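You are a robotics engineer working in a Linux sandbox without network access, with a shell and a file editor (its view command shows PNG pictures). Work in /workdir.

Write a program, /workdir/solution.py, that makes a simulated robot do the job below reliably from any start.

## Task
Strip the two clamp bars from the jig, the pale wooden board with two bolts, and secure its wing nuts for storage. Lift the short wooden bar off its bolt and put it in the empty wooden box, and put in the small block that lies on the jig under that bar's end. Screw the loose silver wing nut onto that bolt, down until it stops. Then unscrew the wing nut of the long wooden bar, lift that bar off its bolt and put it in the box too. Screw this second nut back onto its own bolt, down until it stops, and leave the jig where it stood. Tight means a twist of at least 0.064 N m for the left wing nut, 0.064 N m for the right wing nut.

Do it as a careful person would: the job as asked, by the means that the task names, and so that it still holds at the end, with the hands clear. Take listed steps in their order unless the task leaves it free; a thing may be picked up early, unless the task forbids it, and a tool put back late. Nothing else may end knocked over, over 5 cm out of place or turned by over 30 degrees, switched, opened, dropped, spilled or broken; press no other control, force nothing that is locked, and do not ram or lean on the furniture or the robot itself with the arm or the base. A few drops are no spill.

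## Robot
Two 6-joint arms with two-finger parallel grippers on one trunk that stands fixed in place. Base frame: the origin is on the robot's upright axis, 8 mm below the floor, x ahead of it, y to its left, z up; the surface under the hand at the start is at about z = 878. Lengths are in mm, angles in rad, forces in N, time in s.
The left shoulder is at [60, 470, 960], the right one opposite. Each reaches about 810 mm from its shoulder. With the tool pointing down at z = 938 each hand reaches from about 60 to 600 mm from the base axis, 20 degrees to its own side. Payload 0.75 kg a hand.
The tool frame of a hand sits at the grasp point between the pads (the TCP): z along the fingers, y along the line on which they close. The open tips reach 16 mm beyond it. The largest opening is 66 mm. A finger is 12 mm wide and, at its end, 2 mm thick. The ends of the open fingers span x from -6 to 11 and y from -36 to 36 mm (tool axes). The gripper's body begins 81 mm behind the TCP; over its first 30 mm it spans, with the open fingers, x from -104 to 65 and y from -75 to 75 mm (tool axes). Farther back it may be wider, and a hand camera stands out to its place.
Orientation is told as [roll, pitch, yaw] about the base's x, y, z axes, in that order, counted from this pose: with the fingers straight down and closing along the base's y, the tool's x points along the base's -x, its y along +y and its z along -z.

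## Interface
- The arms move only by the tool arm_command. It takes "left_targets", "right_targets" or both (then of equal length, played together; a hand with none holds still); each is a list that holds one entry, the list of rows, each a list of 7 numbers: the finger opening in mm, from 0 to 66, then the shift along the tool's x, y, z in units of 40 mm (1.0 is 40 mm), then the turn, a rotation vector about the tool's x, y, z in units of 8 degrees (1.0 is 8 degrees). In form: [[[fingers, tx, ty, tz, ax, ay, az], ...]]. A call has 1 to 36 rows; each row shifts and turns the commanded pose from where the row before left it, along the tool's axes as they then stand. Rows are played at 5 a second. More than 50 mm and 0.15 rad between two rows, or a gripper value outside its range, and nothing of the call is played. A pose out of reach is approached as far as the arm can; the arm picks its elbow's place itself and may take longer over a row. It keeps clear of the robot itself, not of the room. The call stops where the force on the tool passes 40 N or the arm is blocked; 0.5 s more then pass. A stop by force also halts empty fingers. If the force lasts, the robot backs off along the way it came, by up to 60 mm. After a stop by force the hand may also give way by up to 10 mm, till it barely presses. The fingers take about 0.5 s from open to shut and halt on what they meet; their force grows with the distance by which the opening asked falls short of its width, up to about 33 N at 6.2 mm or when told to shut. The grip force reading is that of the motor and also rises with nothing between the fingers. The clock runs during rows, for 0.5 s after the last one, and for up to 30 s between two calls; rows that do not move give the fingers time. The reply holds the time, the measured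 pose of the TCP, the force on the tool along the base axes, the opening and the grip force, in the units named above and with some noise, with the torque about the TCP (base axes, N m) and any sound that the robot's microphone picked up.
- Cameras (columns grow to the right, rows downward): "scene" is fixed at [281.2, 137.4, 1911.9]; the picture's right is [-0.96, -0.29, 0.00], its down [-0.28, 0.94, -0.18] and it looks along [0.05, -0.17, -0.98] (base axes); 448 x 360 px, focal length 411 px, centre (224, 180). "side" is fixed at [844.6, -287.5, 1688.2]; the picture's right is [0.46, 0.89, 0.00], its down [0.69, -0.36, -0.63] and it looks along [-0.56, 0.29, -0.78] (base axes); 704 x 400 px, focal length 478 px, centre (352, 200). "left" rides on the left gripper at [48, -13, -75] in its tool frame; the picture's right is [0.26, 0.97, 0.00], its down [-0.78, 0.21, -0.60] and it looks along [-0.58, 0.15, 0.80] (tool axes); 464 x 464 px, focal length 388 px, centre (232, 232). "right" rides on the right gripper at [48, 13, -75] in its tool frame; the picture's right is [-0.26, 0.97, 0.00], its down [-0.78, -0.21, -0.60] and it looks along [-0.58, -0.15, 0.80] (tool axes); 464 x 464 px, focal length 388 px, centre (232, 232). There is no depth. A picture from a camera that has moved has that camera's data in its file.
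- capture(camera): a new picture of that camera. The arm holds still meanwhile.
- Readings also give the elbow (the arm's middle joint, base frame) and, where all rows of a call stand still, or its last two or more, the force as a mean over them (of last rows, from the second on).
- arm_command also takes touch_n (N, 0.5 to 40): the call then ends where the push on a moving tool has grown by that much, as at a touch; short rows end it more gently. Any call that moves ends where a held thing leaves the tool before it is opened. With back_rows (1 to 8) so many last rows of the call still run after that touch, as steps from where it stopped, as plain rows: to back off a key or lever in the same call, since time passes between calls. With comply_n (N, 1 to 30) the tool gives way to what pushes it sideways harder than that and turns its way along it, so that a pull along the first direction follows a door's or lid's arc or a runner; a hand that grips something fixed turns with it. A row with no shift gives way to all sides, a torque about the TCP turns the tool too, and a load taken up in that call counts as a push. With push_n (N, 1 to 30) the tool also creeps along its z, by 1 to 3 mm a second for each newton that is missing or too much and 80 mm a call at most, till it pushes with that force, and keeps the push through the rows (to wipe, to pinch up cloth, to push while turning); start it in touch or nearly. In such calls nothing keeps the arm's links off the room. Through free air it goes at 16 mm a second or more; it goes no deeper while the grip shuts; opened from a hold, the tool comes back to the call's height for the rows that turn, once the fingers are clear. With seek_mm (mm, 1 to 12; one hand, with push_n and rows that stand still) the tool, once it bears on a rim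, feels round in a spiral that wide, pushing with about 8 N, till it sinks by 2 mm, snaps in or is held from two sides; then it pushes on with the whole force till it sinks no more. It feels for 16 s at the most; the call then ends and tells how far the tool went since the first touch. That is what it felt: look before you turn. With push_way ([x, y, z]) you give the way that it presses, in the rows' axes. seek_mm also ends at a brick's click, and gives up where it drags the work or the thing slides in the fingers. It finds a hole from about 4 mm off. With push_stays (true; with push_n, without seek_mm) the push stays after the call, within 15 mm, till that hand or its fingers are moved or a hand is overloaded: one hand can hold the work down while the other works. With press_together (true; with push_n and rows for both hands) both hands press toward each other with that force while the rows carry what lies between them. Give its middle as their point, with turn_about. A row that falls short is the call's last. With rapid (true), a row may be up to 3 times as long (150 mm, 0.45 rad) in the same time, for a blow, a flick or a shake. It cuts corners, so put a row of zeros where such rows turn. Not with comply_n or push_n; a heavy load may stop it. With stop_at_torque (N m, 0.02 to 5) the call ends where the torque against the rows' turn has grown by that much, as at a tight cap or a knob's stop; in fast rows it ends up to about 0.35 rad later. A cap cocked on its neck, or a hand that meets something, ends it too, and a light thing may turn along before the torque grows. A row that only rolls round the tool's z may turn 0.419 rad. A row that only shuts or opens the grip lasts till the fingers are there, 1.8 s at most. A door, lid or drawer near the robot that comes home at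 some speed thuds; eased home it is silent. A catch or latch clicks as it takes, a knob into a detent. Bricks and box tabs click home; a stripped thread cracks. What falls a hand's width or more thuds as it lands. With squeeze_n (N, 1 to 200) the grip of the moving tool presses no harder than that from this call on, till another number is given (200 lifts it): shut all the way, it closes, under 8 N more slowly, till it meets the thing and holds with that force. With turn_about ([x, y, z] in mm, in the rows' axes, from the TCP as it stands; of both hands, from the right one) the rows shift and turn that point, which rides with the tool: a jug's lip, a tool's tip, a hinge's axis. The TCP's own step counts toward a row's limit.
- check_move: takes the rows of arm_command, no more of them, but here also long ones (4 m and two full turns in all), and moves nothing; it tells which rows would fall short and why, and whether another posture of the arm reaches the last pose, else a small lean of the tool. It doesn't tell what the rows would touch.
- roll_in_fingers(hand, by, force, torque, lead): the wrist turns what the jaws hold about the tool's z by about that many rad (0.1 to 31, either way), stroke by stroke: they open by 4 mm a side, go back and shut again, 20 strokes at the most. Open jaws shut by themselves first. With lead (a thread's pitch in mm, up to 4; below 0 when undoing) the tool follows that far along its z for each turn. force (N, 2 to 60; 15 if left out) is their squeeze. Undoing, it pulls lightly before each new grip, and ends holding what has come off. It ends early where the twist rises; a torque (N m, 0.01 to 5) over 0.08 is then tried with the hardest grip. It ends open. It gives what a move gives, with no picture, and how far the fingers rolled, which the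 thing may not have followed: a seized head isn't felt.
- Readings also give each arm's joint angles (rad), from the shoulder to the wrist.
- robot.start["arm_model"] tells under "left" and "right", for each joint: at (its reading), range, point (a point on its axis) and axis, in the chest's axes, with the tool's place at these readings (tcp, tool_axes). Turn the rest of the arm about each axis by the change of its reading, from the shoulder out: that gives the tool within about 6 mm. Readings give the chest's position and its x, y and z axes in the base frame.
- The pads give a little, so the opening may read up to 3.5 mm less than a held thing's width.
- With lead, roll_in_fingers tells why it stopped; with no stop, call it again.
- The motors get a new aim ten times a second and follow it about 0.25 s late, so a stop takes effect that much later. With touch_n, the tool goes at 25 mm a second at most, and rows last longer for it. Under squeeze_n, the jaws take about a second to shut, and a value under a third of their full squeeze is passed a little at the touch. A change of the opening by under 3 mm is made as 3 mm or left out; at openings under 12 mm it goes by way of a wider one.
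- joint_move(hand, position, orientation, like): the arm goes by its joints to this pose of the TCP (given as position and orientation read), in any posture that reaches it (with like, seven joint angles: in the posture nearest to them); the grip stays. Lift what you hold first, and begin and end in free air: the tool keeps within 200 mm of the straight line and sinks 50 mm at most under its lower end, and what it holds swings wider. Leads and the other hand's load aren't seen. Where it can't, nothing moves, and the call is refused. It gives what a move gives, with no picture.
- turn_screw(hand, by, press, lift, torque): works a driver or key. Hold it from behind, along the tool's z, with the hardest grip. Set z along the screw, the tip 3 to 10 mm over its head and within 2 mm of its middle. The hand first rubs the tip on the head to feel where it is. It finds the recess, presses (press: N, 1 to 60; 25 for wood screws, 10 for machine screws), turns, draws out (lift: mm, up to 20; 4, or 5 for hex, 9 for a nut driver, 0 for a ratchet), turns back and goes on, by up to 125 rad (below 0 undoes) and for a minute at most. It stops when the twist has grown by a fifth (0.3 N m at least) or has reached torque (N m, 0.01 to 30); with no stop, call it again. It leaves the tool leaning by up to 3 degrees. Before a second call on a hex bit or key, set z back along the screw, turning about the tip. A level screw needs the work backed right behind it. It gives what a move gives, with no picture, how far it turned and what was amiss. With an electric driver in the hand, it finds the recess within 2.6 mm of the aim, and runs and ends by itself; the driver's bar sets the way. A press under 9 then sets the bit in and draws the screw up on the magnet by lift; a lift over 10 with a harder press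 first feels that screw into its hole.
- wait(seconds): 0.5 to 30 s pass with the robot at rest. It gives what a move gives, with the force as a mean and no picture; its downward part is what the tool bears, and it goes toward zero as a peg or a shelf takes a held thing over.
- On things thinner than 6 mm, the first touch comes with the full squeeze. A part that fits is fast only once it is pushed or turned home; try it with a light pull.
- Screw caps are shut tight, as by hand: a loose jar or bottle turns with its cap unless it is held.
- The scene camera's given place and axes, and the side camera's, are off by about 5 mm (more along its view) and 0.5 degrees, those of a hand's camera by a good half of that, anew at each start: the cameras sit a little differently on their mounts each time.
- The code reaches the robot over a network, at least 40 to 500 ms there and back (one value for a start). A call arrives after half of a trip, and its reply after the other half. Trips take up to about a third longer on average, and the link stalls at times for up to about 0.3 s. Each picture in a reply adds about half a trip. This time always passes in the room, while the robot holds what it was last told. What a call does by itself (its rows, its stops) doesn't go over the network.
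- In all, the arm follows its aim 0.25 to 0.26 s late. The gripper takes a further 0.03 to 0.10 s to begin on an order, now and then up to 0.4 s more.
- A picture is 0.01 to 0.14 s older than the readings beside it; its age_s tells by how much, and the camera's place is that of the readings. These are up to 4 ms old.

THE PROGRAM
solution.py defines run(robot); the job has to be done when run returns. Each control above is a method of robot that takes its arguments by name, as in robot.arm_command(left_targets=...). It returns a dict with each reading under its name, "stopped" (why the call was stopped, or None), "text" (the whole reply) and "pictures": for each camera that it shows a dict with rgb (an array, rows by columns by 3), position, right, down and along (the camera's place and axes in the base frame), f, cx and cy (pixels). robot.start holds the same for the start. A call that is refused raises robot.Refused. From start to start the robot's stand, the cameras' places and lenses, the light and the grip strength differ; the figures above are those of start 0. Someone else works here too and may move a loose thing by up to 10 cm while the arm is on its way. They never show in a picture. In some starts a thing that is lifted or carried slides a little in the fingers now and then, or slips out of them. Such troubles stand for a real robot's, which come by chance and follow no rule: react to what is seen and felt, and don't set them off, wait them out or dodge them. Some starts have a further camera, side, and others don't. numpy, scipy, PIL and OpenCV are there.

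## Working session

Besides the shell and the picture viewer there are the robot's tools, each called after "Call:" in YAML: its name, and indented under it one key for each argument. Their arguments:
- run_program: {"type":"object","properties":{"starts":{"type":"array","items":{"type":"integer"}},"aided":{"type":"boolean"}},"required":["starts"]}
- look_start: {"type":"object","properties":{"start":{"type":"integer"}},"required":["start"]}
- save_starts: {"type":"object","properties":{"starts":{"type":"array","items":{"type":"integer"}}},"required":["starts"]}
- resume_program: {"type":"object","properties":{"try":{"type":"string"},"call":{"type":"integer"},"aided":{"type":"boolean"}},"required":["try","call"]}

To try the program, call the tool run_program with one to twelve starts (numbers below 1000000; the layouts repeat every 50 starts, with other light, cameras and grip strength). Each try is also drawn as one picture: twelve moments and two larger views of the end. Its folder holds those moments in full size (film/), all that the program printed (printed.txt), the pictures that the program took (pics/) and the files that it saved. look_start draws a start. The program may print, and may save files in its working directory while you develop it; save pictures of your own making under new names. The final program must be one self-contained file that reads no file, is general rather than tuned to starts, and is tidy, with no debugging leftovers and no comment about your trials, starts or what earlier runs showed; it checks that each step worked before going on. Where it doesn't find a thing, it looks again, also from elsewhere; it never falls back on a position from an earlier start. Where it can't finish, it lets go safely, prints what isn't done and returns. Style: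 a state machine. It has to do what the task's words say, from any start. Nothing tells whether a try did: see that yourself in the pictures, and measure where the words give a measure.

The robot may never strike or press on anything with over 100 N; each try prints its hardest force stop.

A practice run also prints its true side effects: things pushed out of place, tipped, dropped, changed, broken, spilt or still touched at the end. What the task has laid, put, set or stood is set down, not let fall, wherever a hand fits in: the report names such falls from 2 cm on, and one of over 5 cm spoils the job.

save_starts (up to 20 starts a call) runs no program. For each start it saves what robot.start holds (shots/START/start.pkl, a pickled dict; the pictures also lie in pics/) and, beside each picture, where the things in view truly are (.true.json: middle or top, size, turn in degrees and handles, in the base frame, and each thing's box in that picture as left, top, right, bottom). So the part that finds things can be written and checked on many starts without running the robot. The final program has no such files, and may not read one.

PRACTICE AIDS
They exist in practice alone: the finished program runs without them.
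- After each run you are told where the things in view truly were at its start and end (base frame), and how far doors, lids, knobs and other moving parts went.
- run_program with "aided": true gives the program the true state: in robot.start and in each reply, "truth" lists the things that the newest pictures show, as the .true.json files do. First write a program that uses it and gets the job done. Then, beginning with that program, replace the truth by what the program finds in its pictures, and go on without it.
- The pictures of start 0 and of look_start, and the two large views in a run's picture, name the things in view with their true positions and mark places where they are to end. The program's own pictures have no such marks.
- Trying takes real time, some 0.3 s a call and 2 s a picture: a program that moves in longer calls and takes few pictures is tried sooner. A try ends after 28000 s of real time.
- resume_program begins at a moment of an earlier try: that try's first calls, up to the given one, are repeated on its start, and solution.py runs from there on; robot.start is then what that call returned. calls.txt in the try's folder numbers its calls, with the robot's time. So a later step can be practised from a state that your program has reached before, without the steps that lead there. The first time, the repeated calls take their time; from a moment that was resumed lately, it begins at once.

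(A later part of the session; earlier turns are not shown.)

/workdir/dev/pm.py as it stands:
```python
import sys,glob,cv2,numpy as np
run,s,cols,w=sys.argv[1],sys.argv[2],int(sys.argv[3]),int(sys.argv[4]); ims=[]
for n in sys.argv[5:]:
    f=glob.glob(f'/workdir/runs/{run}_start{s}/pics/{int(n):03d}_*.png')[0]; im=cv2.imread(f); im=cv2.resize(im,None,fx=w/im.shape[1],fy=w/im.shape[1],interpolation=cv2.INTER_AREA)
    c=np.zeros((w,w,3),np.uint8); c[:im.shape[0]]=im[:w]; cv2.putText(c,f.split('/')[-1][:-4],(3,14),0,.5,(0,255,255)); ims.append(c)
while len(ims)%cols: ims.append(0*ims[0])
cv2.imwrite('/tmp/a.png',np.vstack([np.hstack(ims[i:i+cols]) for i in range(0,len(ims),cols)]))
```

```bash
cd /workdir && cat src/g_nuts.py src/h_job.py
```

```text
# ---------------------------------------------------------------- turning the nuts

LEAD = PITCH / (2 * np.pi)  # mm for each rad
SPIN = 2.75                 # how far the tool is turned each way at the most
WOUND = ROLL_LIMIT - np.pi / 2      # the spin near which a stroke begins
CLEAR_OF_WINGS = 50.0       # the opening for turning back
HOLDS_TIPS = 22.0           # the least opening with both wing tips between the fingers
DEEP, SHALLOW = 15.0, 24.0  # how far beyond the TCP a nut's underside should lie; deeper in, the fingers are hollow
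PRESS, HARD_PRESS = 4.0, 7.0    # how far the aim is put below a gripped nut, to keep the jig from turning
TIGHT, TWIST_NOISE = 0.064, 0.07    # N m


def bolt_stretch(arm, jig, side):
    """How far an arm must stretch to turn a nut at the top of a bolt."""
    return arm.stretch(arm.upright(apply(jig, BOLTS[side] + UP * (THREAD_TOP + 20)), axis=jig[:3, 2]))


def work_place(bench, arms, side):
    """The arm that works a bolt, and where the jig must stand for it: at home, unless that is out of reach."""
    plans = [(np.hypot(x, y) + 15 * bool(x or y) + 4 * max(bolt_stretch(arm, jig, side) - EASY_REACH - 3, 0), arm, jig)
             for x in np.arange(0, -50, -7.0) for y in np.arange(-20, 91, 10.0) for arm in arms
             for jig in [pose(bench.table[:3, :2] @ (x, y)) @ bench.home]]
    return min(plans, key=lambda plan: plan[0] + bolt_stretch(plan[1], plan[2], side) / 100)[1:]


class Turner:
    """Works one nut along one bolt, holding it by the tips of its wings."""

    def __init__(self, porter, side):
        self.porter, self.bench, self.side = porter, porter.bench, side
        self.nut = self.bench.nuts[side]
        self.arm, self.jig_place = work_place(self.bench, porter.arms, side)
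        self.sink = 1.5         # how far below its aim the hand tends to come to rest
        self.climb = 0.0        # how far the nut has gone up the thread, by the count of its turns

    @property
    def height(self):
        return self.bench.height(self.nut)

    def station(self, height, spin, offset=np.zeros(3)):
        """The tool's pose along the bolt, with the point at this offset from the TCP at a height on its axis."""
        seat = self.bench.bolt(self.side, height)
        tool = self.arm.upright(seat[:3, 3], spin, seat[:3, 2]) @ pose(-offset)
        return self.arm.leaned(tool, apply(tool, UP * 12), FULL_REACH)

    def picture(self):
        """A picture from the working hand, with the helping one masked."""
        helper, hand = self.porter.helper, np.vstack([hand_points(0), hand_points(0) - UP * 60])
        return self.arm.look().without([apply(helper.tool, hand)] if helper else [])

    def look(self, doubt=1.0):
        for _ in range(2):
            if self.bench.see_nut_on_bolt(self.picture(), self.nut, doubt, bool(self.porter.helper)):
                return
            doubt = max(doubt, 3.0)
        raise Missing(self.nut, f"the {self.nut.name} is not where it should be on its bolt")

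    def see_bolt(self):
        self.porter.check_load()
        picture = self.picture()
        if not self.bench.see_jig(picture, self.side, 9.0, steady=True):
            raise Setback(f"the {self.side} bolt is not where it should be")
        return picture

    def approach(self):
        """Brings the open fingers down round the bolt, to just above the nut."""
        self.porter.use(self.arm)
        self.porter.travel(self.station(BOLT_HEIGHT + 35, 0.0))
        self.arm.grip(CLEAR_OF_WINGS)
        self.porter.brace(self.side)
        self.porter.go(self.station(self.height + 42, 0.0), pace=15.0)
        self.look(2.0)

    @property
    def base(self):
        """Where the nut's underside lies in the tool's frame."""
        return apply(inverse(self.arm.tool), self.nut.pose[:3, 3])

    def centre(self, depth, least=DEEP, most=SHALLOW):
        """Brings the tool's axis onto the nut's, and the nut to a depth in the hand unless it is within limits."""
        arm, base = self.arm, self.base
        slant = np.linalg.norm((arm.tool - self.station(self.height + base[2], arm.spin))[:3, 2])
        if not least < base[2] < most or np.hypot(*base[:2]) > 6 or slant > 0.03:
            above = self.station(self.height + depth + self.sink + 9, arm.spin)
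            arm.move(above, CLEAR_OF_WINGS, pace=15.0)
            arm.settle(above, 2.5, 5.0, 2)
            arm.lower(self.station(self.height + depth + self.sink, arm.spin))
            self.sink = np.clip(self.sink + (depth - self.base[2]) / 2, -2.0, 8.0)
        elif np.hypot(*apply(inverse(arm.tool), self.nut.middle)[:2]) > 2.0:
            arm.trim(self.nut.middle, base[2] - 8)

    def grasp(self, way):
        """Turns the open fingers back to the wings' tips, and shuts them. Tells whether they hold the tips."""
        arm = self.arm
        tips = arm.spin + heading(inverse(arm.tool) @ self.nut.pose) + np.pi / 2
        angle = wrap(tips + way * WOUND, np.pi) - way * WOUND - arm.spin
        if abs(angle) > 0.08:
            arm.send(arm.roll_rows(angle, CLEAR_OF_WINGS))
        if not DEEP - 2.5 < self.base[2] < SHALLOW + 1 or np.hypot(*self.base[:2]) > 5:
            return False
        arm.grip(0)
        if arm.opening < HOLDS_TIPS:
            arm.grip(CLEAR_OF_WINGS)
            return False
        return True

    def let_go(self, way, start, press):
        """Opens after a turn that began at this spin, and winds back for the next."""
        arm, angle = self.arm, self.arm.spin - start
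        self.climb -= angle * LEAD
        self.nut.pose = self.nut.pose @ flat_pose(0, 0, -angle * LEAD, -angle)
        arm.send([arm.dip_row(0 if arm.reply["stopped"] else -press, CLEAR_OF_WINGS)]
                 + (arm.roll_rows(-way * np.pi, CLEAR_OF_WINGS) if way * arm.spin > np.pi - ROLL_LIMIT else []))

    def stroke(self, way, press=PRESS, rate=0.41, most=np.pi):
        """Turns the nut by up to half a turn: down for way 1, up for way -1. Tells whether that went smoothly."""
        arm = self.arm
        if not self.grasp(way):
            return False
        start = arm.spin
        angle = way * min(most, np.pi if way * start < SPIN - np.pi else np.pi / 2 - way * start)
        stopped = (arm.send([arm.dip_row(press, 0)])
                   or arm.send(arm.roll_rows(angle, 0, angle * LEAD, rate)))
        smooth = not stopped and arm.opening > HOLDS_TIPS
        self.let_go(way, start, press)
        return smooth

    def run_to(self, goal, way):
        """Spins the nut along the free part of the thread, until it has passed a height.

        Its height is told by the count of its turns, and by what all pictures say of where it began.
        """
        origins = [self.height - self.climb]
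        while way * (np.median(origins) + self.climb - goal) > 0:
            self.centre(20 - way)
            if self.stroke(way) and way * (np.median(origins) + self.climb - goal) > 0:
                self.stroke(way)
            self.look()
            origins.append(self.height - self.climb)
            if abs(wrap(heading(self.bench.jig) - heading(self.jig_place))) > 0.35:
                raise Setback("the jig has turned with the nut")
            if way * (np.median(origins[-3:]) - np.median(origins)) > 3 or len(origins) > 60:
                raise Setback(f"the {self.nut.name} does not follow the thread")

    def feel(self, opening):
        """Turns the hand a short step clockwise, and tells the twist against it."""
        self.arm.send(self.arm.roll_rows(0.25, opening))
        return -self.arm.twist

    def tighten(self):
        """Turns the nut on in short steps, until it is felt to be tight and is seen at the thread's end."""
        arm, twists, tight = self.arm, [], False
        idle = np.mean([self.feel(CLEAR_OF_WINGS) for _ in range(10)])
        for _ in range(12):
            self.centre(19, DEEP, 22)
            if self.grasp(1):
                start = arm.spin
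                arm.send([arm.dip_row(PRESS, 0)])
                while not tight and arm.opening > HOLDS_TIPS and arm.spin < min(start + 2.9, SPIN - 0.2):
                    twists.append(self.feel(0) - idle)
                    tight = any(np.mean(twists[-count:]) > TIGHT + TWIST_NOISE / np.sqrt(count)
                                for count in range(9, len(twists) + 1))
                arm.grip(CLEAR_OF_WINGS)
                self.let_go(1, start, PRESS)
            self.look()
            if tight and self.height < THREAD_END + 0.2:
                return
            if tight:
                twists, tight = [], False
        raise Setback(f"the {self.nut.name} does not come to a stop")

    def loosen(self):
        """Breaks the nut free, slowly and while pressing the jig down."""
        for _ in range(2):
            self.centre(19, DEEP, 22)
            self.stroke(-1, HARD_PRESS, 0.1, 0.7)
            self.look()

    def tug(self, target):
        """Moves the gripped nut a little, and takes a picture."""
        arm = self.arm
        for _ in range(2):
            if np.linalg.norm((arm.tool - target)[:3, 3]) > 5:
                arm.move(arm.leaned(target, reach=FULL_REACH), pace=5.0)
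        self.nut.pose = arm.tool @ self.nut.held
        return self.picture()

    def leaves_bolt(self):
        """Lifts the gripped nut and moves it aside. Tells whether the bolt is seen to stay behind."""
        arm, bench = self.arm, self.bench
        picture = self.tug(arm.tool)
        if not bench.see_jig(picture, self.side, 9.0, steady=bool(self.porter.helper)):
            bench.see_jig(picture, self.side, 36.0, steady=True)
        top = bench.bolt(self.side, BOLT_HEIGHT)
        picture = self.tug(pose(top[:3, 2] * 17) @ arm.tool)
        jig, lifted = bench.fit_jig(picture, self.side, raised(top, 4)), arm.tool
        rise = max((jig.pose - top)[2, 3], 0) if jig.support > 0.45 else 0.0
        if rise > 5 or self.height - rise < THREAD_TOP + 6:
            return False
        top = fit_shank(picture, top, 3.0, 0.01, bench.screens()).pose
        picture = self.tug(lifted @ pose((-9, -12 * arm.mirror, -2)))
        stayed = fit_shank(picture, top, 1.0, 0.005, bench.screens()).merit
        followed = fit_shank(picture, self.nut.pose, 1.0, 0.1, bench.screens()).merit
        if stayed > max(followed + 0.06, 0.2):
            return True
        arm.move(lifted, pace=5.0)
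        return False

    def comes_off(self):
        """Tries the gripped nut with a light pull. Keeps it in the hand if it is free, and else lets go of it."""
        arm, nut, down = self.arm, self.nut, self.arm.tool
        if self.leaves_bolt():
            self.porter.load, nut.bolt = nut, None
            self.porter.check_load()
            return True
        arm.lower(down, 2.0)
        nut.pose, nut.bolt = self.bench.bolt(self.side, THREAD_TOP - 1), self.side
        self.porter.load = nut.held = None
        arm.send([[CLEAR_OF_WINGS] + [0] * 6] + arm.roll_rows(-np.sign(arm.spin) * np.pi, CLEAR_OF_WINGS))
        return False

    def take_off(self):
        """Turns the nut out of the last of the thread, and lifts it away."""
        arm, nut = self.arm, self.nut
        for _ in range(8):
            self.centre(20, 17, 23)
            if self.grasp(-1):
                nut.held = inverse(arm.tool) @ nut.pose
                arm.send(arm.roll_rows(-SPIN - arm.spin, 0))
                if self.comes_off():
                    return
            self.look()
        raise Setback(f"the {nut.name} does not come off")

    def line_up(self):
        """Brings the held nut onto the bolt's axis, just above its top."""
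        arm, nut = self.arm, self.nut
        above = self.station(THREAD_TOP + 15, -SPIN, nut.held[:3, 3])
        arm.move(above, pace=10.0)
        arm.settle(above, 2.0, 4.0, 3)
        for _ in range(2):
            seen = self.bench.see_held(self.see_bolt(), nut, arm.tool)
            if not seen or np.hypot(*nut.held[:2, 2]) > 0.1 or (abs(nut.held[:2, 3]) > (3, 1)).any():
                raise Setback(f"the {nut.name} sits askew in the hand")
            arm.lower(self.station(THREAD_TOP + 6, -SPIN, nut.held[:3, 3]), 0.5)

    def put_on(self):
        """Fetches the loose nut, sets it on the bolt and starts it on the thread."""
        arm, nut, porter = self.arm, self.nut, self.porter
        porter.take(nut, lambda hand, grip: 0.0 if hand is arm and grip.lean == 0 else NEVER)
        porter.travel(self.station(THREAD_TOP + 20, -SPIN, nut.held[:3, 3]))
        porter.brace(self.side)
        for _ in range(3):
            self.line_up()
            arm.lower(self.station(THREAD_TOP - 1, -SPIN, nut.held[:3, 3]), 5.0)
            if arm.opening < HOLDS_TIPS:
                raise Setback(f"the {nut.name} has twisted in the hand")
            arm.send([arm.dip_row(2, 0)] + arm.roll_rows(SPIN - arm.spin, 0, 1.2, 0.3))
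            if not self.comes_off():
                return self.look()
        raise Setback(f"the {nut.name} does not take the thread")

# ---------------------------------------------------------------- the job

TABLE_HEIGHT = 872.0        # roughly; the pictures tell it better
TRIES = 10


class State(Enum):
    SURVEY = "find the jig, the bars and the box"
    STOW_SHORT_BAR = "put the short bar in the box"
    STOW_BLOCK = "put the block in the box"
    SCREW_RIGHT_NUT = "screw the loose nut down"
    FREE_LEFT_NUT = "unscrew the long bar's nut"
    STOW_LONG_BAR = "put the long bar in the box"
    SCREW_LEFT_NUT = "screw the second nut back down"
    RESTORE_JIG = "leave the jig where it stood"
    DONE = "done"

    @property
    def following(self):
        return list(State)[list(State).index(self) + 1]


class Job:
    """The state machine. A state's action returns once its step is seen to have worked, or raises a Setback."""

    def __init__(self, robot):
        self.robot = robot
        self.bench = bench = Bench()
        self.porter = Porter(robot, bench)
        self.cameras = cycle(name for name in ("scene", "side", "left") if name in robot.start["pictures"])
        self.actions = {
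            State.SURVEY: self.survey,
            State.STOW_SHORT_BAR: lambda: self.stow(bench.short_bar),
            State.STOW_BLOCK: lambda: self.stow(bench.block),
            State.SCREW_RIGHT_NUT: lambda: self.screw_down("right"),
            State.FREE_LEFT_NUT: lambda: self.unscrew("left"),
            State.STOW_LONG_BAR: lambda: self.stow(bench.long_bar),
            State.SCREW_LEFT_NUT: lambda: self.screw_down("left"),
            State.RESTORE_JIG: self.restore_jig,
        }

    def run(self):
        state, setbacks = State.SURVEY, Counter()
        while state is not State.DONE and setbacks[state] < TRIES:
            if self.attempt(self.actions[state], state.value):
                state = state.following
            else:
                setbacks[state] += 1
        while not self.attempt(lambda: self.porter.use(None), "clear the hands") and self.porter.load:
            self.porter.let_down()
        while state is not State.DONE:
            print("not done:", state.value)
            state = state.following

    def attempt(self, action, purpose):
        """Sets down whatever a hand still holds, and then acts. Tells whether that worked."""
        try:
            if self.porter.load:
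                self.porter.set_aside()
            action()
        except (Setback, self.robot.Refused, np.linalg.LinAlgError) as trouble:
            print(f"setback while trying to {purpose}: {trouble}")
            if isinstance(trouble, Missing):
                trouble.thing.missing = True
            return False
        return True

    def survey(self):
        bench, porter = self.bench, self.porter
        for arm in porter.arms:
            arm.move(arm.parked)
        picture = porter.overview(next(self.cameras))
        jig = bench.find_board(picture, TABLE_HEIGHT)
        if jig is None:
            raise Setback("the jig is not to be seen")
        bench.table = flat_pose(*jig[:2, 3], jig[2, 3] - BOARD_ON_TABLE[2, 3], heading(jig))
        bench.home = bench.jig = jig = bench.on_table(jig)
        boxes = bench.find_box(picture)
        for arm in porter.arms[::-1]:
            porter.use(arm)
            arm.forget_errors()
            for point, distance, slant in ((0, 0, 0), 420, 0.0), ((-10, -80, 0), 270, 0.3):
                picture = porter.view(apply(jig, point), distance, heading(jig) - arm.mirror * slant)
                if not (arm.calibrate_mount(picture) and arm.calibrate_joints(picture, JIG_SHAPE, jig)):
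                    raise Setback(f"the {arm.side} hand does not see the jig")
            if arm.side == "right" and not any(self.see_box(box) for box in boxes):
                raise Setback("the box is not to be seen")
        if not all(bench.see_on_bolt(picture, bar) for bar in (bench.long_bar, bench.short_bar)):
            raise Setback("the bars are not to be seen on their bolts")
        bench.box_from_above = bench.box
        for fit in bench.box_near(porter.overview(), bench.box, 20)[:1]:
            bench.box_from_above = fit.pose
        ends = apply(bench.short_bar.pose, [(-30, 0, 0), (30, 0, 0)])
        bench.block.pose = bench.resting(bench.block, ends[[np.argmax(ends[:, 2] - bench.ground(ends))]], 0.0)[0]
        bench.nuts["left"].bolt, bench.nuts["left"].pose = "left", bench.bolt("left", THREAD_END)
        bench.block.missing = bench.nuts["right"].missing = True

    def see_box(self, guess):
        picture = self.porter.view_box(guess)
        return self.bench.see_box(picture, guess, 25) or self.bench.see_box(picture, guess, 110)

    def check_jig(self, side):
        bench, porter = self.bench, self.porter
        point = bench.bolt(side)[:3, 3]
        porter.use(porter.nearest_arm(point))
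        for distance, reach in (270, 24), (400, 60), (430, 111):
            if bench.see_jig(porter.view(point, distance, heading(bench.jig) - porter.arm.mirror * 0.3), side, reach):
                return
        porter.use(None)
        jig = bench.find_board(porter.overview(), bench.table[2, 3])
        if jig is not None:
            bench.place_jig(bench.on_table(jig))
        raise Setback("the jig is not where it was")

    def locate(self, thing):
        """Looks for a thing that is missing, first on its bolt if it may be there."""
        bench, porter = self.bench, self.porter
        if thing.missing and thing.home_bolt and (thing.is_nut or thing.bolt or thing.pose is None):
            point = bench.bolt(thing.home_bolt, THREAD_END)[:3, 3]
            picture = porter.view(point, NEAR_VIEW + thing.size[0] / 2)
            thing.missing = not (bench.see_jig(picture, thing.home_bolt, 9.0) and bench.see_on_bolt(picture, thing))
        if thing.missing:
            thing.bolt = None
            porter.find(thing, bench.bolt("right")[:3, 3] if thing.pose is None else thing.middle)
            thing.missing = False

    def bring_jig(self, goal, side, shift, angle):
        """Sees to it that a bolt stands where it does with the jig at a pose, and that the jig is turned so."""
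        bench = self.bench
        for attempt in range(7):
            self.check_jig(side)
            miss = step_between(bench.bolt(side), goal @ pose(BOLTS[side]))
            leeway = 1.0 if attempt < 4 else 2.0
            if abs(miss[5]) > angle * leeway and abs(miss[5]) * 150 > np.hypot(*miss[:2]):
                self.porter.swing_jig(np.clip(miss[5], -0.25, 0.25))
            elif np.hypot(*miss[:2]) > shift * leeway:
                self.porter.drag_jig(side, miss[:3])
            else:
                return
        raise Setback("the jig does not stay where it is slid")

    def set_up(self, side):
        """Has the jig stand where a hand can work this bolt."""
        self.bench.box_moved(self.porter.overview())
        turner = Turner(self.porter, side)
        far = bolt_stretch(turner.arm, self.bench.jig, side) > EASY_REACH + 10
        self.bring_jig(turner.jig_place, side, 6.0 if far else 20.0, 0.25)
        return turner

    def stow(self, thing):
        self.set_up(thing.home_bolt or "right")
        self.locate(thing)
        if not self.bench.in_box(thing):
            self.porter.stow(thing)

    def screw_down(self, side):
        turner, nut = self.set_up(side), self.bench.nuts[side]
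        self.locate(nut)
        if nut.face:
            self.porter.stand_up(nut)
        if nut.bolt:
            turner.approach()
        else:
            turner.put_on()
        turner.run_to(THREAD_END + 2, 1)
        turner.tighten()

    def unscrew(self, side):
        turner, nut = self.set_up(side), self.bench.nuts[side]
        self.locate(nut)
        if nut.bolt:
            turner.approach()
            turner.loosen()
            turner.run_to(THREAD_TOP - 1, -1)
            turner.take_off()
            self.porter.set_aside()

    def restore_jig(self):
        self.bring_jig(self.bench.home, "left", 7.0, 0.05)


def run(robot):
    Job(robot).run()
```

```bash
cd /workdir && python3 dev/pm.py 050 815 3 420 1335 1352 1364 1374 1388 1401 && cp /tmp/a.png /tmp/b.png && python3 dev/pm.py 050 810 5 300 947 949 952 954 956 958 960 962 966 977 979 981 983 999 1001 1003 1005 1007 1013 1026
```

```text
(no output)
```

View /tmp/b.png

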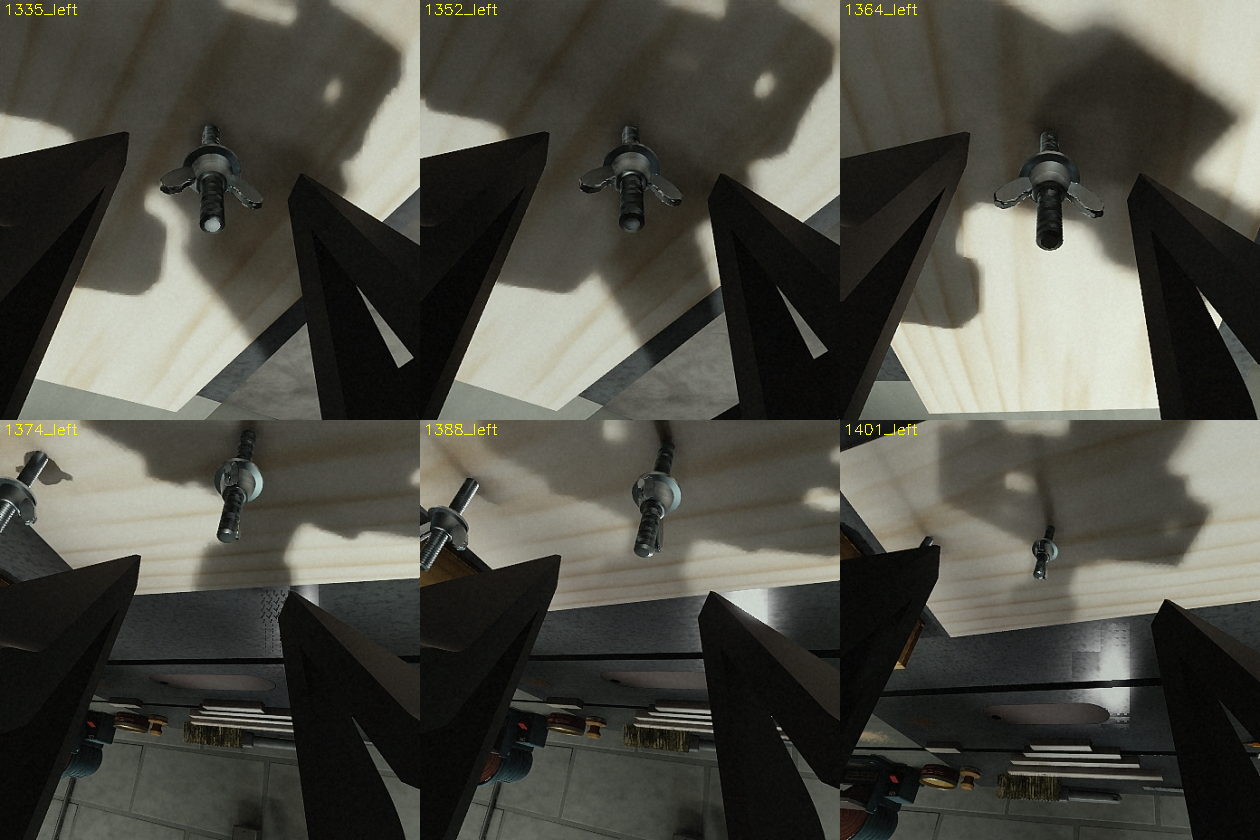

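View /tmp/a.png

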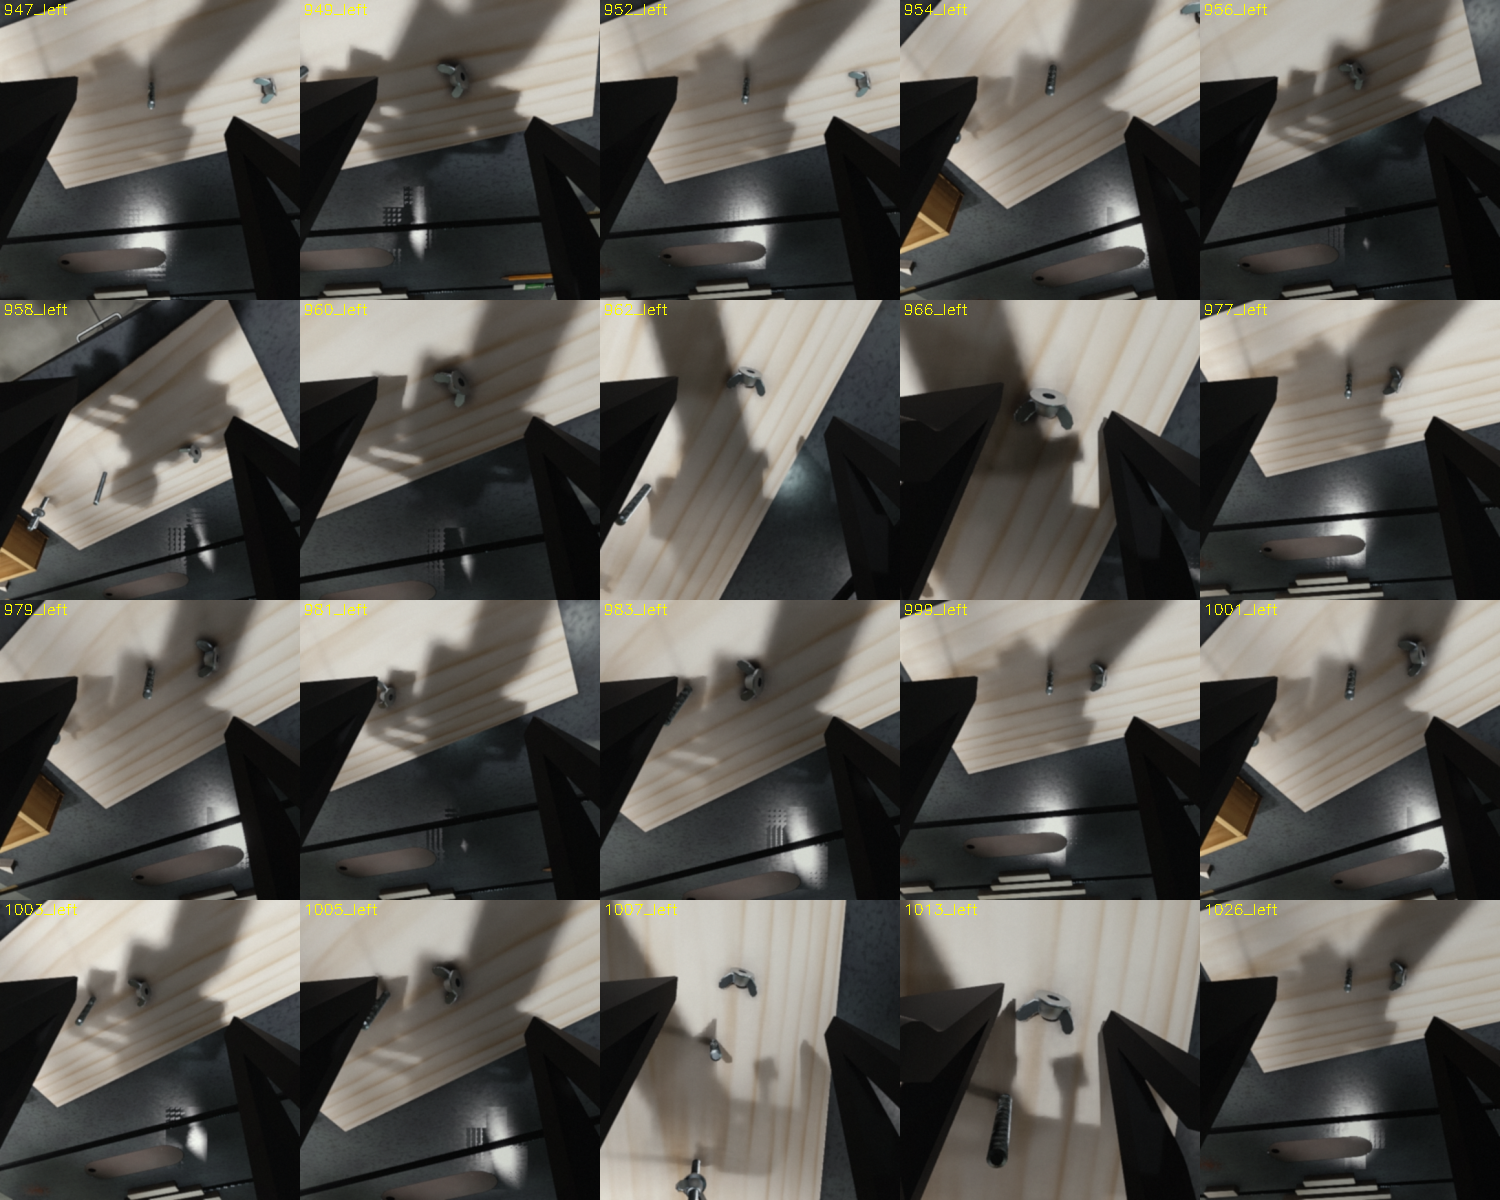

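```bash
cd /workdir && ls runs/050_start810/pics | grep png | sort -n | tail -100 | head -30 | tr '\n' ' '; cat src/f_move.py
```

```text
698_left.png 708_left.png 719_left.png 728_left.png 744_left.png 754_left.png 763_left.png 780_left.png 790_left.png 799_left.png 808_left.png 819_left.png 828_left.png 833_left.png 836_left.png 839_left.png 841_left.png 847_left.png 853_scene.png 857_left.png 859_left.png 863_left.png 870_scene.png 874_left.png 877_left.png 888_left.png 890_left.png 892_left.png 896_left.png 905_left.png 
# ---------------------------------------------------------------- choosing grips

LEANS = np.arange(-40, 41, 5.0)     # degrees about the line on which the fingers close
TIP_GAP = 3.5                       # how far the fingertips stay above a thing's underside
PLAY, LEAST_PLAY = 16.0, 8.0        # how much wider than a thing the fingers open, to take it and to let it go
LANE = flat_pose(-12, 2, BOX_FLOOR, np.pi / 2)      # the part of the box that is kept free for the long bar
CANT = 0.3                          # how far a thing may be tipped about its length as it goes in the box
NEVER = np.inf


def crowding(room):
    return np.where(room < 2, NEVER, 3 * np.maximum(12 - room, 0) ** 2 - 0.2 * np.minimum(room, 40))


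class Grip:
    """One way to hold a thing: across one of its level axes, with the hand leaned about that axis.

    tool is the hand's pose in the thing's frame. For a toppled nut the fingertips go right down to the ground.
    """

    def __init__(self, thing, axis, sign, lean, offset=0.0):
        by_hub = thing.is_nut and axis == 1
        self.thing, self.lean = thing, lean
        self.width = NUT_HUB if by_hub else thing.size[axis]
        self.makeshift = by_hub or offset != 0      # good only for moving the thing to where there is more room
        self.cost = lean ** 2 / 5 + offset ** 2
        closing = sign * np.eye(3)[axis]
        along = turn(closing * np.radians(lean)) @ -UP
        tool = pose(rotation=np.column_stack([np.cross(closing, along), closing, along])) @ pose(-UP * (FINGERTIP - 4))
        lowest = min(apply(tool, hand_points(0)[:8]), key=lambda point: point[2])
        if thing.is_nut and thing.face:
            self.tool = pose(-lowest * (0, 1, 1)) @ tool
        else:
            self.tool = pose((offset, 0, TIP_GAP + 2.5 * (thing.is_nut and not by_hub) - lowest[2])) @ tool

    def costs(self, bench, arm, places, rise=20.0, play=PLAY):
        """How awkward it is for an arm to hold the thing so at each of these poses, and to rise from there."""
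        tools = places @ self.tool
        able = arm.reaches(tools, rise)
        costs = np.full(len(tools), NEVER)
        if able.any():
            points = apply(tools[able], np.vstack([hand_points(self.width + play), hand_points(self.width)[:8]]))
            floor = np.minimum(bench.headroom(places[able, None, :3, 3]), 0) - 2
            costs[able] = np.where(bench.headroom(points) < floor, NEVER, self.cost + arm.roll_for(tools[able]) ** 2
                                   + crowding(bench.room(points, self.thing)))
        return costs


def grips_for(thing, makeshift):
    axes = [0] if thing.is_nut and thing.face else [axis for axis in (0, 1) if thing.size[axis] + PLAY < OPEN]
    grips = [Grip(thing, axis, sign, lean, offset) for axis in axes for sign in (-1, 1) for lean in LEANS
             for offset in (0, -20, 20, -40, 40) if abs(offset) < thing.size[0] / 2.5]
    return sorted((grip for grip in grips if makeshift or not grip.makeshift), key=lambda grip: grip.cost)


def best_grips(bench, arm, offers, places):
    """For each pose the least cost and the grip for it, out of offers of grips with a cost of their own."""
    best, chosen = np.full(len(places), NEVER), np.full(len(places), None)
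    for grip, extra in offers.items():
        unsettled = np.flatnonzero(best > grip.cost + extra)
        costs = grip.costs(bench, arm, places[unsettled]) + extra
        better = costs < best[unsettled]
        best[unsettled[better]], chosen[unsettled[better]] = costs[better], grip
    return best, chosen


def free_places(bench, thing):
    """Poses on the board where a thing can be set down for a while, and how cramped or near the edge each is."""
    margin = 20 + thing.size[0] / 20
    xs, ys = (np.linspace(margin - half, half - margin, int(half / 7)) for half in BOARD_SIZE[:2] / 2)
    places = np.concatenate(grid(bench.jig, xs, ys, np.radians(np.arange(0, 360, 15))))
    places = places[bench.inland(places[:, :3, 3]) > 0]
    rim = np.minimum(bench.inset(places[:, :3, 3]), bench.inland(places[:, :3, 3]) + 15)
    costs = (crowding(bench.room(apply(places, thing.underside), thing) - 4)
             + np.maximum(20 + thing.size[0] / 6 - rim, 0) ** 2 / 2)
    return places[costs < NEVER], costs[costs < NEVER]


def box_places(bench, thing):
    """Poses for a thing in the box, on its floor or else on what lies there, and how cramped each is.

    It may be set down on one long edge first, with the hand leaned away from a wall.
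    """
    lane, layers = bench.box @ LANE, (0.0, BLOCK_SIZE[2])
    if thing is bench.long_bar:
        steps = np.arange(-8, 8.1, 4.0)
        places = grid(lane, steps, steps, np.radians([-8, 0, 8, 172, 180, 188]), layers)
    else:
        step, twist = (14.0, 45) if thing is bench.block else (5.0, 15)
        places = grid(raised(bench.box, BOX_FLOOR), np.arange(-35, 35.1, step), np.arange(-70, 70.1, 14.0),
                      np.radians(np.arange(0, 360, twist)))
    places = np.concatenate([poses @ pose(UP * abs(cant) * thing.size[1] / 2, turn([cant, 0, 0]))
                             for cant in (0.0, -CANT, CANT) for poses in places])
    points = apply(places, thing.underside + UP * 6)
    room = np.minimum(bench.room(points, thing), bench.box_inset(points).min(-1) - BOX_WALL - 4)
    costs = crowding(np.minimum(room, 12)) + (places[:, 2, 3] - lane[2, 3]) ** 3 / 1.5
    if thing is not bench.long_bar:
        costs += 3 * np.maximum(18 - gap(points, lane, bench.long_bar.corners), 0) ** 2
    return places[costs < NEVER], costs[costs < NEVER]


def fingertip_poses(tip, bearings, leans):
    """Poses of the tool with the shut fingertips on a point, for bearings and leans in degrees."""
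    return np.array([pose(tip, turn(UP * bearing) @ turn([0, -lean, 0]) @ TOOL_DOWN @ turn(UP * spin)) @ FROM_FINGERTIP
                     for bearing in np.radians(bearings) for lean in np.radians(leans)
                     for spin in np.radians(range(0, 360, 30))])


def rake_shifts(bench, thing):
    """Level shifts that take a thing away from what hems it in and from the board's edge, the best first."""
    on_board = bench.over_board(thing.middle)
    ways = turn(np.outer(np.radians(range(0, 360, 5)), UP))[:, 0]
    shifts = ways[:, None] * np.arange(0, 26 if on_board else 61, 5.0)[:, None]
    points = apply(thing.pose, thing.underside + UP * 6) + shifts[:, :, None]
    edge = bench.inset(points) * (1 if on_board else -1)
    rooms = np.stack([bench.room(points[..., None, :], thing), edge]).clip(max=30)
    least = np.minimum.accumulate(rooms.min(-1), axis=-1)
    free = (least > np.minimum(least[..., :1], 2) - 3).all(0) & (bench.inland(thing.middle + shifts) > -15)
    lengths = np.linalg.norm(shifts, axis=-1)
    gains = (rooms - rooms[:, :, :1]).sum(0).mean(-1) - lengths / 30
    useful = free & (lengths > 18 if thing.is_nut else gains > 0)
    return shifts[useful][np.argsort(-gains[useful])]


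def rake_plan(bench, arms, thing):
    """The arm, its first pose and the shift with which the shut fingertips move a thing clear.

    They push a nut from behind, and rest on top of anything else.
    """
    tip = apply(thing.pose, UP * (thing.size[2] - 12 * thing.is_nut))
    tools, hand = fingertip_poses(tip, range(0, 360, 45), range(0, 31, 15)), hand_points(0)
    for shift in rake_shifts(bench, thing)[::3]:
        run_up = 22 * unit(shift) * thing.is_nut
        path = np.array([pose(offset) @ tools for offset in np.linspace(-run_up, shift - run_up, 3)])
        points = np.hstack([apply(poses, hand) for poses in path])
        room = np.where(bench.headroom(points) > -5, bench.room(points, thing), 0)
        costs = np.array([np.where(arm.reaches(path, 20).all(0), crowding(room) + 900 * tools[:, 2, 2], NEVER)
                          + arm.roll_for(tools) ** 2 + 20 * abs(tools[:, :3, 0] @ unit(shift)) for arm in arms])
        if costs.min() < NEVER:
            number, best = np.unravel_index(costs.argmin(), costs.shape)
            return arms[number], path[0, best], shift
    raise Missing(thing, f"no hand can get hold of the {thing.name}")


def brace_pose(bench, arm, side):
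    """A pose with the shut fingers on a near corner of the board, clear of a hand that turns above a bolt."""
    edges = apply(bench.jig, [[(x, y, 0) for x in range(-76, -30, 6)] for y in (-163, 140)])
    tips = [edge[np.argmax(bench.inland(edge) > -12)] for edge in edges]
    tools = np.concatenate([fingertip_poses(tip, range(-90, 91, 15), range(10, 51, 10)) for tip in tips])
    tools = tools[arm.reaches(tools, 75)]
    hand = hand_points(0)
    points = apply(tools, hand)
    away = np.linalg.norm(apply(inverse(bench.bolt(side)), points)[..., :2], axis=-1).min(-1) - TURNING_HAND
    room = np.minimum(bench.room(points) + 8, bench.headroom(points[:, hand[:, 2] < -20]) - 10)
    spare = np.minimum(away, room).clip(max=30) - 10 * tools[:, 2, 2]
    return tools[np.argmax(spare)] if (np.minimum(away, room) > 15).any() else None


# ---------------------------------------------------------------- fetching and carrying

CLEARANCE = 16.0
EMPTY = 7.5         # with a smaller opening than this the fingers hold nothing
BRACE_FORCE, RAKE_FORCE = 12.0, 4.0
NEAR_VIEW, SEARCH_VIEW, BOX_VIEW = 175.0, 250.0, 330.0      # how far the camera is from what it looks at


class Porter:
    """Finds, picks up, carries and sets down the loose things, with one hand at a time."""

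    def __init__(self, robot, bench):
        self.robot, self.bench = robot, bench
        self.arms = [Arm(robot, "left"), Arm(robot, "right")]
        self.arm = self.load = None
        self.helper = None          # the other arm, while it holds the jig down

    def use(self, arm):
        """Parks the hand that was at work, to make way for this one."""
        if self.arm not in (arm, None):
            self.travel(self.arm.parked)
        self.arm = arm

    def brace(self, side):
        """Has the other hand hold the jig down while this one works a bolt, where there is room for both."""
        helper = next(arm for arm in self.arms if arm is not self.arm)
        post = brace_pose(self.bench, helper, side)
        if self.helper is None and post is not None:
            self.helper = helper
            helper.move(raised(post, 70), 0)
            helper.move(raised(post, 15), pace=15.0)
            helper.settle(raised(post, 15), 3.0, 5.0, 2)
            helper.move(post, pace=8.0)
            helper.send([[0] * 7] * 8, push_n=BRACE_FORCE, push_way=helper.downward, push_stays=True)

    def unbrace(self):
        helper, self.helper = self.helper, None
        if helper:
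            helper.move(raised(helper.tool, 85), pace=15.0)
            helper.move(helper.parked)

    def lift_needed(self, tool):
        """How much higher than this pose the hand and its load are clear of everything."""
        points = hand_points(self.arm.opening)
        if self.load:
            points = np.vstack([points, apply(self.load.held, self.load.underside)])
        points = apply(tool, points)
        lift = max(0.0, CLEARANCE - self.bench.headroom(points))
        while self.bench.room(points + UP * lift) < CLEARANCE:
            lift += 4.0
        return lift

    def within_reach(self, tool):
        return self.arm.leaned(tool, reach=EASY_REACH + 10)

    def go(self, target, **options):
        stopped = self.arm.move(self.within_reach(target), **options)
        self.check_load()
        if stopped and "reach" not in stopped and "left the tool" not in stopped:
            raise Setback(f"the {self.arm.side} hand was {stopped}")

    def clear_level(self, *ends):
        """How high both ends of a crossing must be for all of it to be clear. A hand that swings round dips."""
        arm, level = self.arm, -np.inf
        for _ in range(8):
            start, goal = (arm.joints_for(self.within_reach(raised(end, max(level - end[2, 3], 0)))) for end in ends)
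            path = [arm.tool_at(joints) for joints in [start] + arm.path(start, goal, 15.0)]
            low = [max(tool[2, 3], level) + lift for tool in path for lift in [self.lift_needed(tool)] if lift > 0.5]
            if not low:
                break
            level = max(low) + 2
        return level

    def travel(self, target):
        """Rises as far as needed, and crosses over to a pose or to the first clear place above it."""
        self.unbrace()
        start, target = self.arm.tool, raised(target, self.lift_needed(self.within_reach(target)))
        level = self.clear_level(start, target)
        if level > start[2, 3]:
            self.go(raised(start, level - start[2, 3] + 1), pace=20.0)
        self.go(raised(target, max(level - target[2, 3], 0)))
        if level > target[2, 3] + 5:
            self.go(target)

    def view(self, point, distance, bearing=None):
        self.travel(self.arm.view_pose(point, distance, bearing))
        if self.arm.opening < OPEN - 4:
            self.arm.grip(OPEN)
        return self.arm.look()

    def view_box(self, box):
        self.use(self.arms[1])
        return self.view(apply(box, (0, -40, BOX_SIZE[2])), BOX_VIEW, heading(self.bench.table) + np.pi / 2)

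    def overview(self, camera="scene"):
        return Picture(self.robot.capture(camera=camera)["pictures"][camera])

    def nearest_arm(self, point):
        return min(self.arms, key=lambda arm: np.linalg.norm(point - arm.shoulder) - 120 * (arm is self.arm))

    def find(self, thing, centre):
        """Looks for a loose thing at a place, and then from places farther and farther around it."""
        centre = np.r_[centre[:2], self.bench.ground(centre)]
        nearer = np.clip(self.bench.inland(centre) + TABLE_LIP / 2, 30, 110)
        spots = [centre + self.bench.table[:3, :2] @ (x, y)
                 for x in (0, -nearer, 110) for y in (0, -110, 110, -220, 220)]
        for spot in sorted(spots, key=lambda spot: np.linalg.norm(spot - centre) + 0.6 * np.linalg.norm(spot[:2])):
            self.use(self.nearest_arm(spot))
            if self.bench.see_lying(self.view(spot, SEARCH_VIEW), thing, spot):
                if self.bench.confirm(self.view(thing.middle, NEAR_VIEW + thing.size[0] / 3), thing):
                    return
        thing.pose = None
        raise Setback(f"the {thing.name} is nowhere to be seen")

    def check_load(self):
        load = self.load
        if load:
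            load.pose = self.arm.tool @ load.held
            if self.arm.opening < EMPTY or "left the tool" in (self.arm.reply["stopped"] or ""):
                self.arm.grip(0)
                if self.arm.opening < EMPTY:
                    self.load = load.held = None
                    self.arm.grip(30)
                    raise Missing(load, f"the {load.name} slipped out of the hand")

    def pick(self, arm, grip):
        thing, bench = grip.thing, self.bench
        thing.misses += 1
        self.use(arm)
        axes = (thing.pose @ grip.tool)[:3, :3]
        self.travel(arm.facing(thing.middle + axes[:, 0] * thing.size[0] / 5, NEAR_VIEW + thing.size[0] / 3, axes))
        if arm.opening < OPEN - 4:
            arm.grip(OPEN)
        if not bench.still_lies(arm.look(), thing, 10):
            raise Missing(thing, f"the {thing.name} is no longer where it was")
        arm.grip(grip.width + PLAY)
        self.travel(raised(thing.pose @ grip.tool, 30))
        close = raised(thing.pose @ grip.tool, thing.size[2] + 3)
        self.go(close, pace=15.0)
        arm.settle(close, 2.0, 4.0, 3)
        if (arm.tool - close)[2, 3] > 15:
            raise Missing(thing, f"something is in the way to the {thing.name}")
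        seen = bench.still_lies(arm.look(), thing, 10 if thing.is_nut else 4)
        if not seen and (thing.is_nut or thing.misses == 1):
            raise Missing(thing, f"the {thing.name} is no longer where it was")
        arm.lower(thing.pose @ grip.tool)
        sunk = (thing.pose @ grip.tool - arm.tool)[2, 3]
        if thing.is_nut and not thing.face and sunk > 4:
            arm.move(close, pace=8.0)
            arm.lower(raised(thing.pose @ grip.tool, sunk / 2))
        arm.grip(0)
        if not -4 < arm.opening - grip.width < 2:
            arm.grip(grip.width + PLAY)
            raise Missing(thing, f"the fingers did not close on the {thing.name}")
        self.load, thing.held = thing, inverse(arm.tool) @ thing.pose
        thing.held[1, 3] = thing.misses = 0
        if thing.bolt:
            way = bench.jig[:3, 2] * (BOLT_HEIGHT + 12 - bench.height(thing))
            self.go(pose(way) @ arm.tool, pace=5.0)
            thing.bolt = None

    def rake(self, thing):
        """Slides a thing that cannot be gripped to where there is more room."""
        thing.misses = 0
        arm, tool, shift = rake_plan(self.bench, self.arms, thing)
        self.use(arm)
        self.travel(raised(tool, 30))
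        arm.grip(0)
        arm.settle(raised(tool, 15), 2.0, 4.0, 3)
        arm.lower(tool)
        press = {} if thing.is_nut else {"push_n": RAKE_FORCE, "push_way": arm.downward}
        arm.send([[0] * 7] * 8, **press)
        arm.move(pose(shift) @ arm.tool, pace=4.0, **press)
        arm.move(raised(arm.tool, 25), pace=8.0)
        thing.pose = pose(shift) @ thing.pose

    def put(self, place, play=PLAY):
        """Sets the load down at a pose, and lets go of it."""
        arm, thing = self.arm, self.load
        self.travel(raised(place @ inverse(thing.held), 25))
        self.bench.see_held(arm.look(), thing, arm.tool)
        target = place @ inverse(thing.held)
        self.go(raised(target, 18), pace=15.0)
        arm.settle(raised(target, 18), 2.0, 15.0, 2)
        self.check_load()
        arm.lower(target, 3.0)
        self.check_load()
        if (arm.tool - target)[2, 3] > 17:
            thing.misses += 1
            if thing.misses < 2:
                raise Setback(f"something is in the way of the {thing.name}")
            self.release(OPEN / 2)
            raise Missing(thing, f"the {thing.name} is caught on something")
        self.release(play)

    def release(self, play):
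        thing = self.load
        self.arm.grip(min(self.arm.opening + play, OPEN))
        thing.held = self.load = None
        thing.misses = 0
        thing.pose = self.bench.resting(thing, thing.pose[None, :3, 3], heading(thing.pose))[0]

    def let_down(self):
        """Lowers the load onto whatever is under it, and lets go of it."""
        points = apply(self.load.pose, self.load.underside)[None]
        self.arm.lower(raised(self.arm.tool, (self.bench.relief(points, self.load) - points[..., 2]).max()), 3.0)
        self.release(PLAY)

    def set_aside(self):
        """Sets the load down on a roomy part of the board that is easy to reach."""
        arm, thing = self.arm, self.load
        places = free_places(self.bench, thing)[0]
        tools = places @ inverse(thing.held)
        room = self.bench.room(apply(tools, hand_points(OPEN)[::3]), thing)
        rim = self.bench.inset(places[:, :3, 3])
        costs = (np.linalg.norm((tools - arm.tool)[:, :3, 3], axis=1) + 30 * abs(arm.roll_for(tools))
                 - 5 * np.minimum(room, 35) - 3 * np.minimum(rim, 50)
                 + 10 * np.maximum(arm.stretch(tools) - EASY_REACH + 15, 0))
        self.put(places[np.argmin(costs)])

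    def plan(self, thing, wanted, grips):
        """The cost, the arm and the grip for taking a thing, and where to set it down for a new grip, if need be."""
        bench, rise = self.bench, 60.0 if thing.bolt else 20.0
        here = {arm: {grip: grip.costs(bench, arm, thing.pose[None], rise)[0] for grip in grips} for arm in self.arms}
        there = {arm: {grip: NEVER if grip.makeshift else wanted(arm, grip) for grip in grips} for arm in self.arms}
        plans = [(here[arm][grip] + there[arm][grip], arm, grip, None) for arm in self.arms for grip in grips]
        if min(plan[0] for plan in plans) > 300:
            places, cramped = free_places(bench, thing)
            onward = np.min([best_grips(bench, arm, there[arm], places)[0] for arm in self.arms], axis=0)
            onward += cramped + 300 + np.linalg.norm(places[:, :3, 3] - thing.middle, axis=1) / 50
            places, onward = places[onward < NEVER], onward[onward < NEVER]
            for arm in self.arms if len(places) else []:
                costs, chosen = best_grips(bench, arm, here[arm], places)
                best = np.argmin(costs + onward)
                plans.append((costs[best] + onward[best], arm, chosen[best], places[best]))
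        return min(plans, key=lambda plan: plan[0])

    def take(self, thing, wanted):
        """Gets a thing into a hand, by way of the other hand where need be.

        wanted(arm, grip) tells the cost of going on with that grip.
        """
        for _ in range(3):
            cost, arm, grip, place = self.plan(thing, wanted, grips_for(thing, makeshift=False))
            if cost == NEVER:
                cost, arm, grip, place = self.plan(thing, wanted, grips_for(thing, makeshift=True))
            if cost == NEVER and thing.bolt:
                raise Missing(thing, f"no hand can get hold of the {thing.name}")
            if cost == NEVER or (thing.misses > 1 and not thing.bolt):
                self.rake(thing)
                raise Missing(thing, f"the {thing.name} had to be slid clear first")
            self.pick(arm, grip)
            if place is None:
                return grip
            self.put(place)
        raise Setback(f"the {thing.name} does not come within reach")

    def stow(self, thing):
        """Puts a thing in the box."""
        bench = self.bench

        def best_place(arm, grip, places, cramped):
            costs = grip.costs(bench, arm, places, 60.0, LEAST_PLAY) + cramped
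            return (costs.min(), places[np.argmin(costs)]) if len(places) else (NEVER, None)

        choice = box_places(bench, thing)
        grip = self.take(thing, lambda arm, grip: best_place(arm, grip, *choice)[0] / 2)
        slot = inverse(bench.box) @ best_place(self.arm, grip, *choice)[1]
        for _ in range(2):
            self.travel(raised(bench.box @ slot @ grip.tool, BOX_SIZE[2] + 15))
            if not bench.box_moved(self.overview()):
                break
        if self.arm.stretch(bench.box @ slot @ grip.tool) > FULL_REACH:
            raise Setback("the box has been moved out of this hand's reach")
        self.put(bench.box @ slot, LEAST_PLAY)
        place, picture = thing.pose, self.view_box(bench.box)
        bench.see_box(picture, bench.box, 20, support=0.6)
        thing.pose = place
        if not (bench.see_again(picture, thing) and bench.in_box(thing)):
            raise Missing(thing, f"the {thing.name} is not seen to lie in the box")

    def stand_up(self, nut):
        """Takes a toppled nut with the hand leaned one way, and lets it settle with the hand leaned the other."""
        if nut.face > 1:
            self.rake(nut)
            raise Missing(nut, f"the {nut.name} had to be tipped off its wing first")
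        bench, rim = self.bench, apply(TOPPLED, (0, NUT_SIZE[1] / 2, 1))
        places, cramped = free_places(bench, nut)
        roomy = bench.over_board(places[:, :3, 3], 45)
        places = places[roomy] @ pose(rim + UP, turn([np.radians(72), 0, 0])) @ pose(-rim)

        def costs(arm, grip):
            return grip.costs(bench, arm, places) + cramped[roomy] if grip.tool[1, 2] < -0.4 else np.array([NEVER])

        grip = self.take(nut, lambda arm, grip: costs(arm, grip).min())
        self.put(places[np.argmin(costs(self.arm, grip))])
        self.find(nut, nut.middle)
        if nut.face:
            raise Setback(f"the {nut.name} fell back on its side")

    def drag_jig(self, side, shift):
        """Pinches the top of a bolt and drags the jig by it."""
        bench, shift = self.bench, shift * (1, 1, 0)
        pinch = bench.bolt(side, BOLT_HEIGHT - (8 if bench.nuts[side].bolt else 13))
        ends = [pinch[:3, 3], pinch[:3, 3] + shift]
        arm = min(self.arms, key=lambda arm: np.linalg.norm(ends - arm.shoulder, axis=1).max())
        self.use(arm)
        far = max(ends, key=lambda end: np.linalg.norm(end - arm.shoulder))
        tool = arm.leaned(arm.upright(far) @ FROM_FINGERTIP, far, EASY_REACH - 15)
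        hold = inverse(bench.jig) @ pose(ends[0] - far) @ tool
        self.travel(raised(bench.jig @ hold, 30))
        arm.grip(44)
        if not bench.see_jig(arm.look(), side, 9.0):
            raise Setback(f"the {side} bolt is not where it should be")
        arm.settle(raised(bench.jig @ hold, 12), 2.0, 4.0, 3)
        arm.lower(bench.jig @ hold)
        arm.grip(0)
        if arm.opening > 2:
            target = pose(shift) @ arm.tool
            arm.move(target, pace=4.0)
            arm.settle(target, 2.0, 5.0, 2)
            bench.place_jig(pose(shift) @ bench.jig)
        arm.grip(44)

    def swing_jig(self, angle):
        """Turns the jig about its right end, by pushing its left end along with the shut fingers."""
        bench, arm, way = self.bench, self.arms[0], np.sign(angle)
        pivot = apply(bench.jig, (0, -150, 0))
        edge = apply(bench.jig, (way * BOARD_SIZE[0] / 2, 140, -BOARD_SIZE[2] + 2 - 3 * (way > 0)))
        push = -way * unit(bench.jig[:3, 0] * (1, 1, 0))
        edge[2] += 3 * (bench.inland(edge) < -15)
        self.use(arm)
        start, end = (arm.leaned(pose(tip, turn(UP * heading(bench.jig)) @ TOOL_DOWN) @ FROM_FINGERTIP, tip,
                                 EASY_REACH - 15)
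                      for tip in (edge - 22 * push, edge + (290 * abs(angle) - 6) * push))
        self.travel(raised(start, 30))
        arm.grip(0)
        arm.settle(raised(start, 15), 3.0, 5.0, 2)
        arm.lower(start, 3.0)
        arm.move(end, pace=4.0)
        arm.move(pose(10 * (UP - push)) @ arm.tool, pace=8.0)
        bench.place_jig(pose(pivot, turn(UP * angle)) @ pose(-pivot) @ bench.jig)
```

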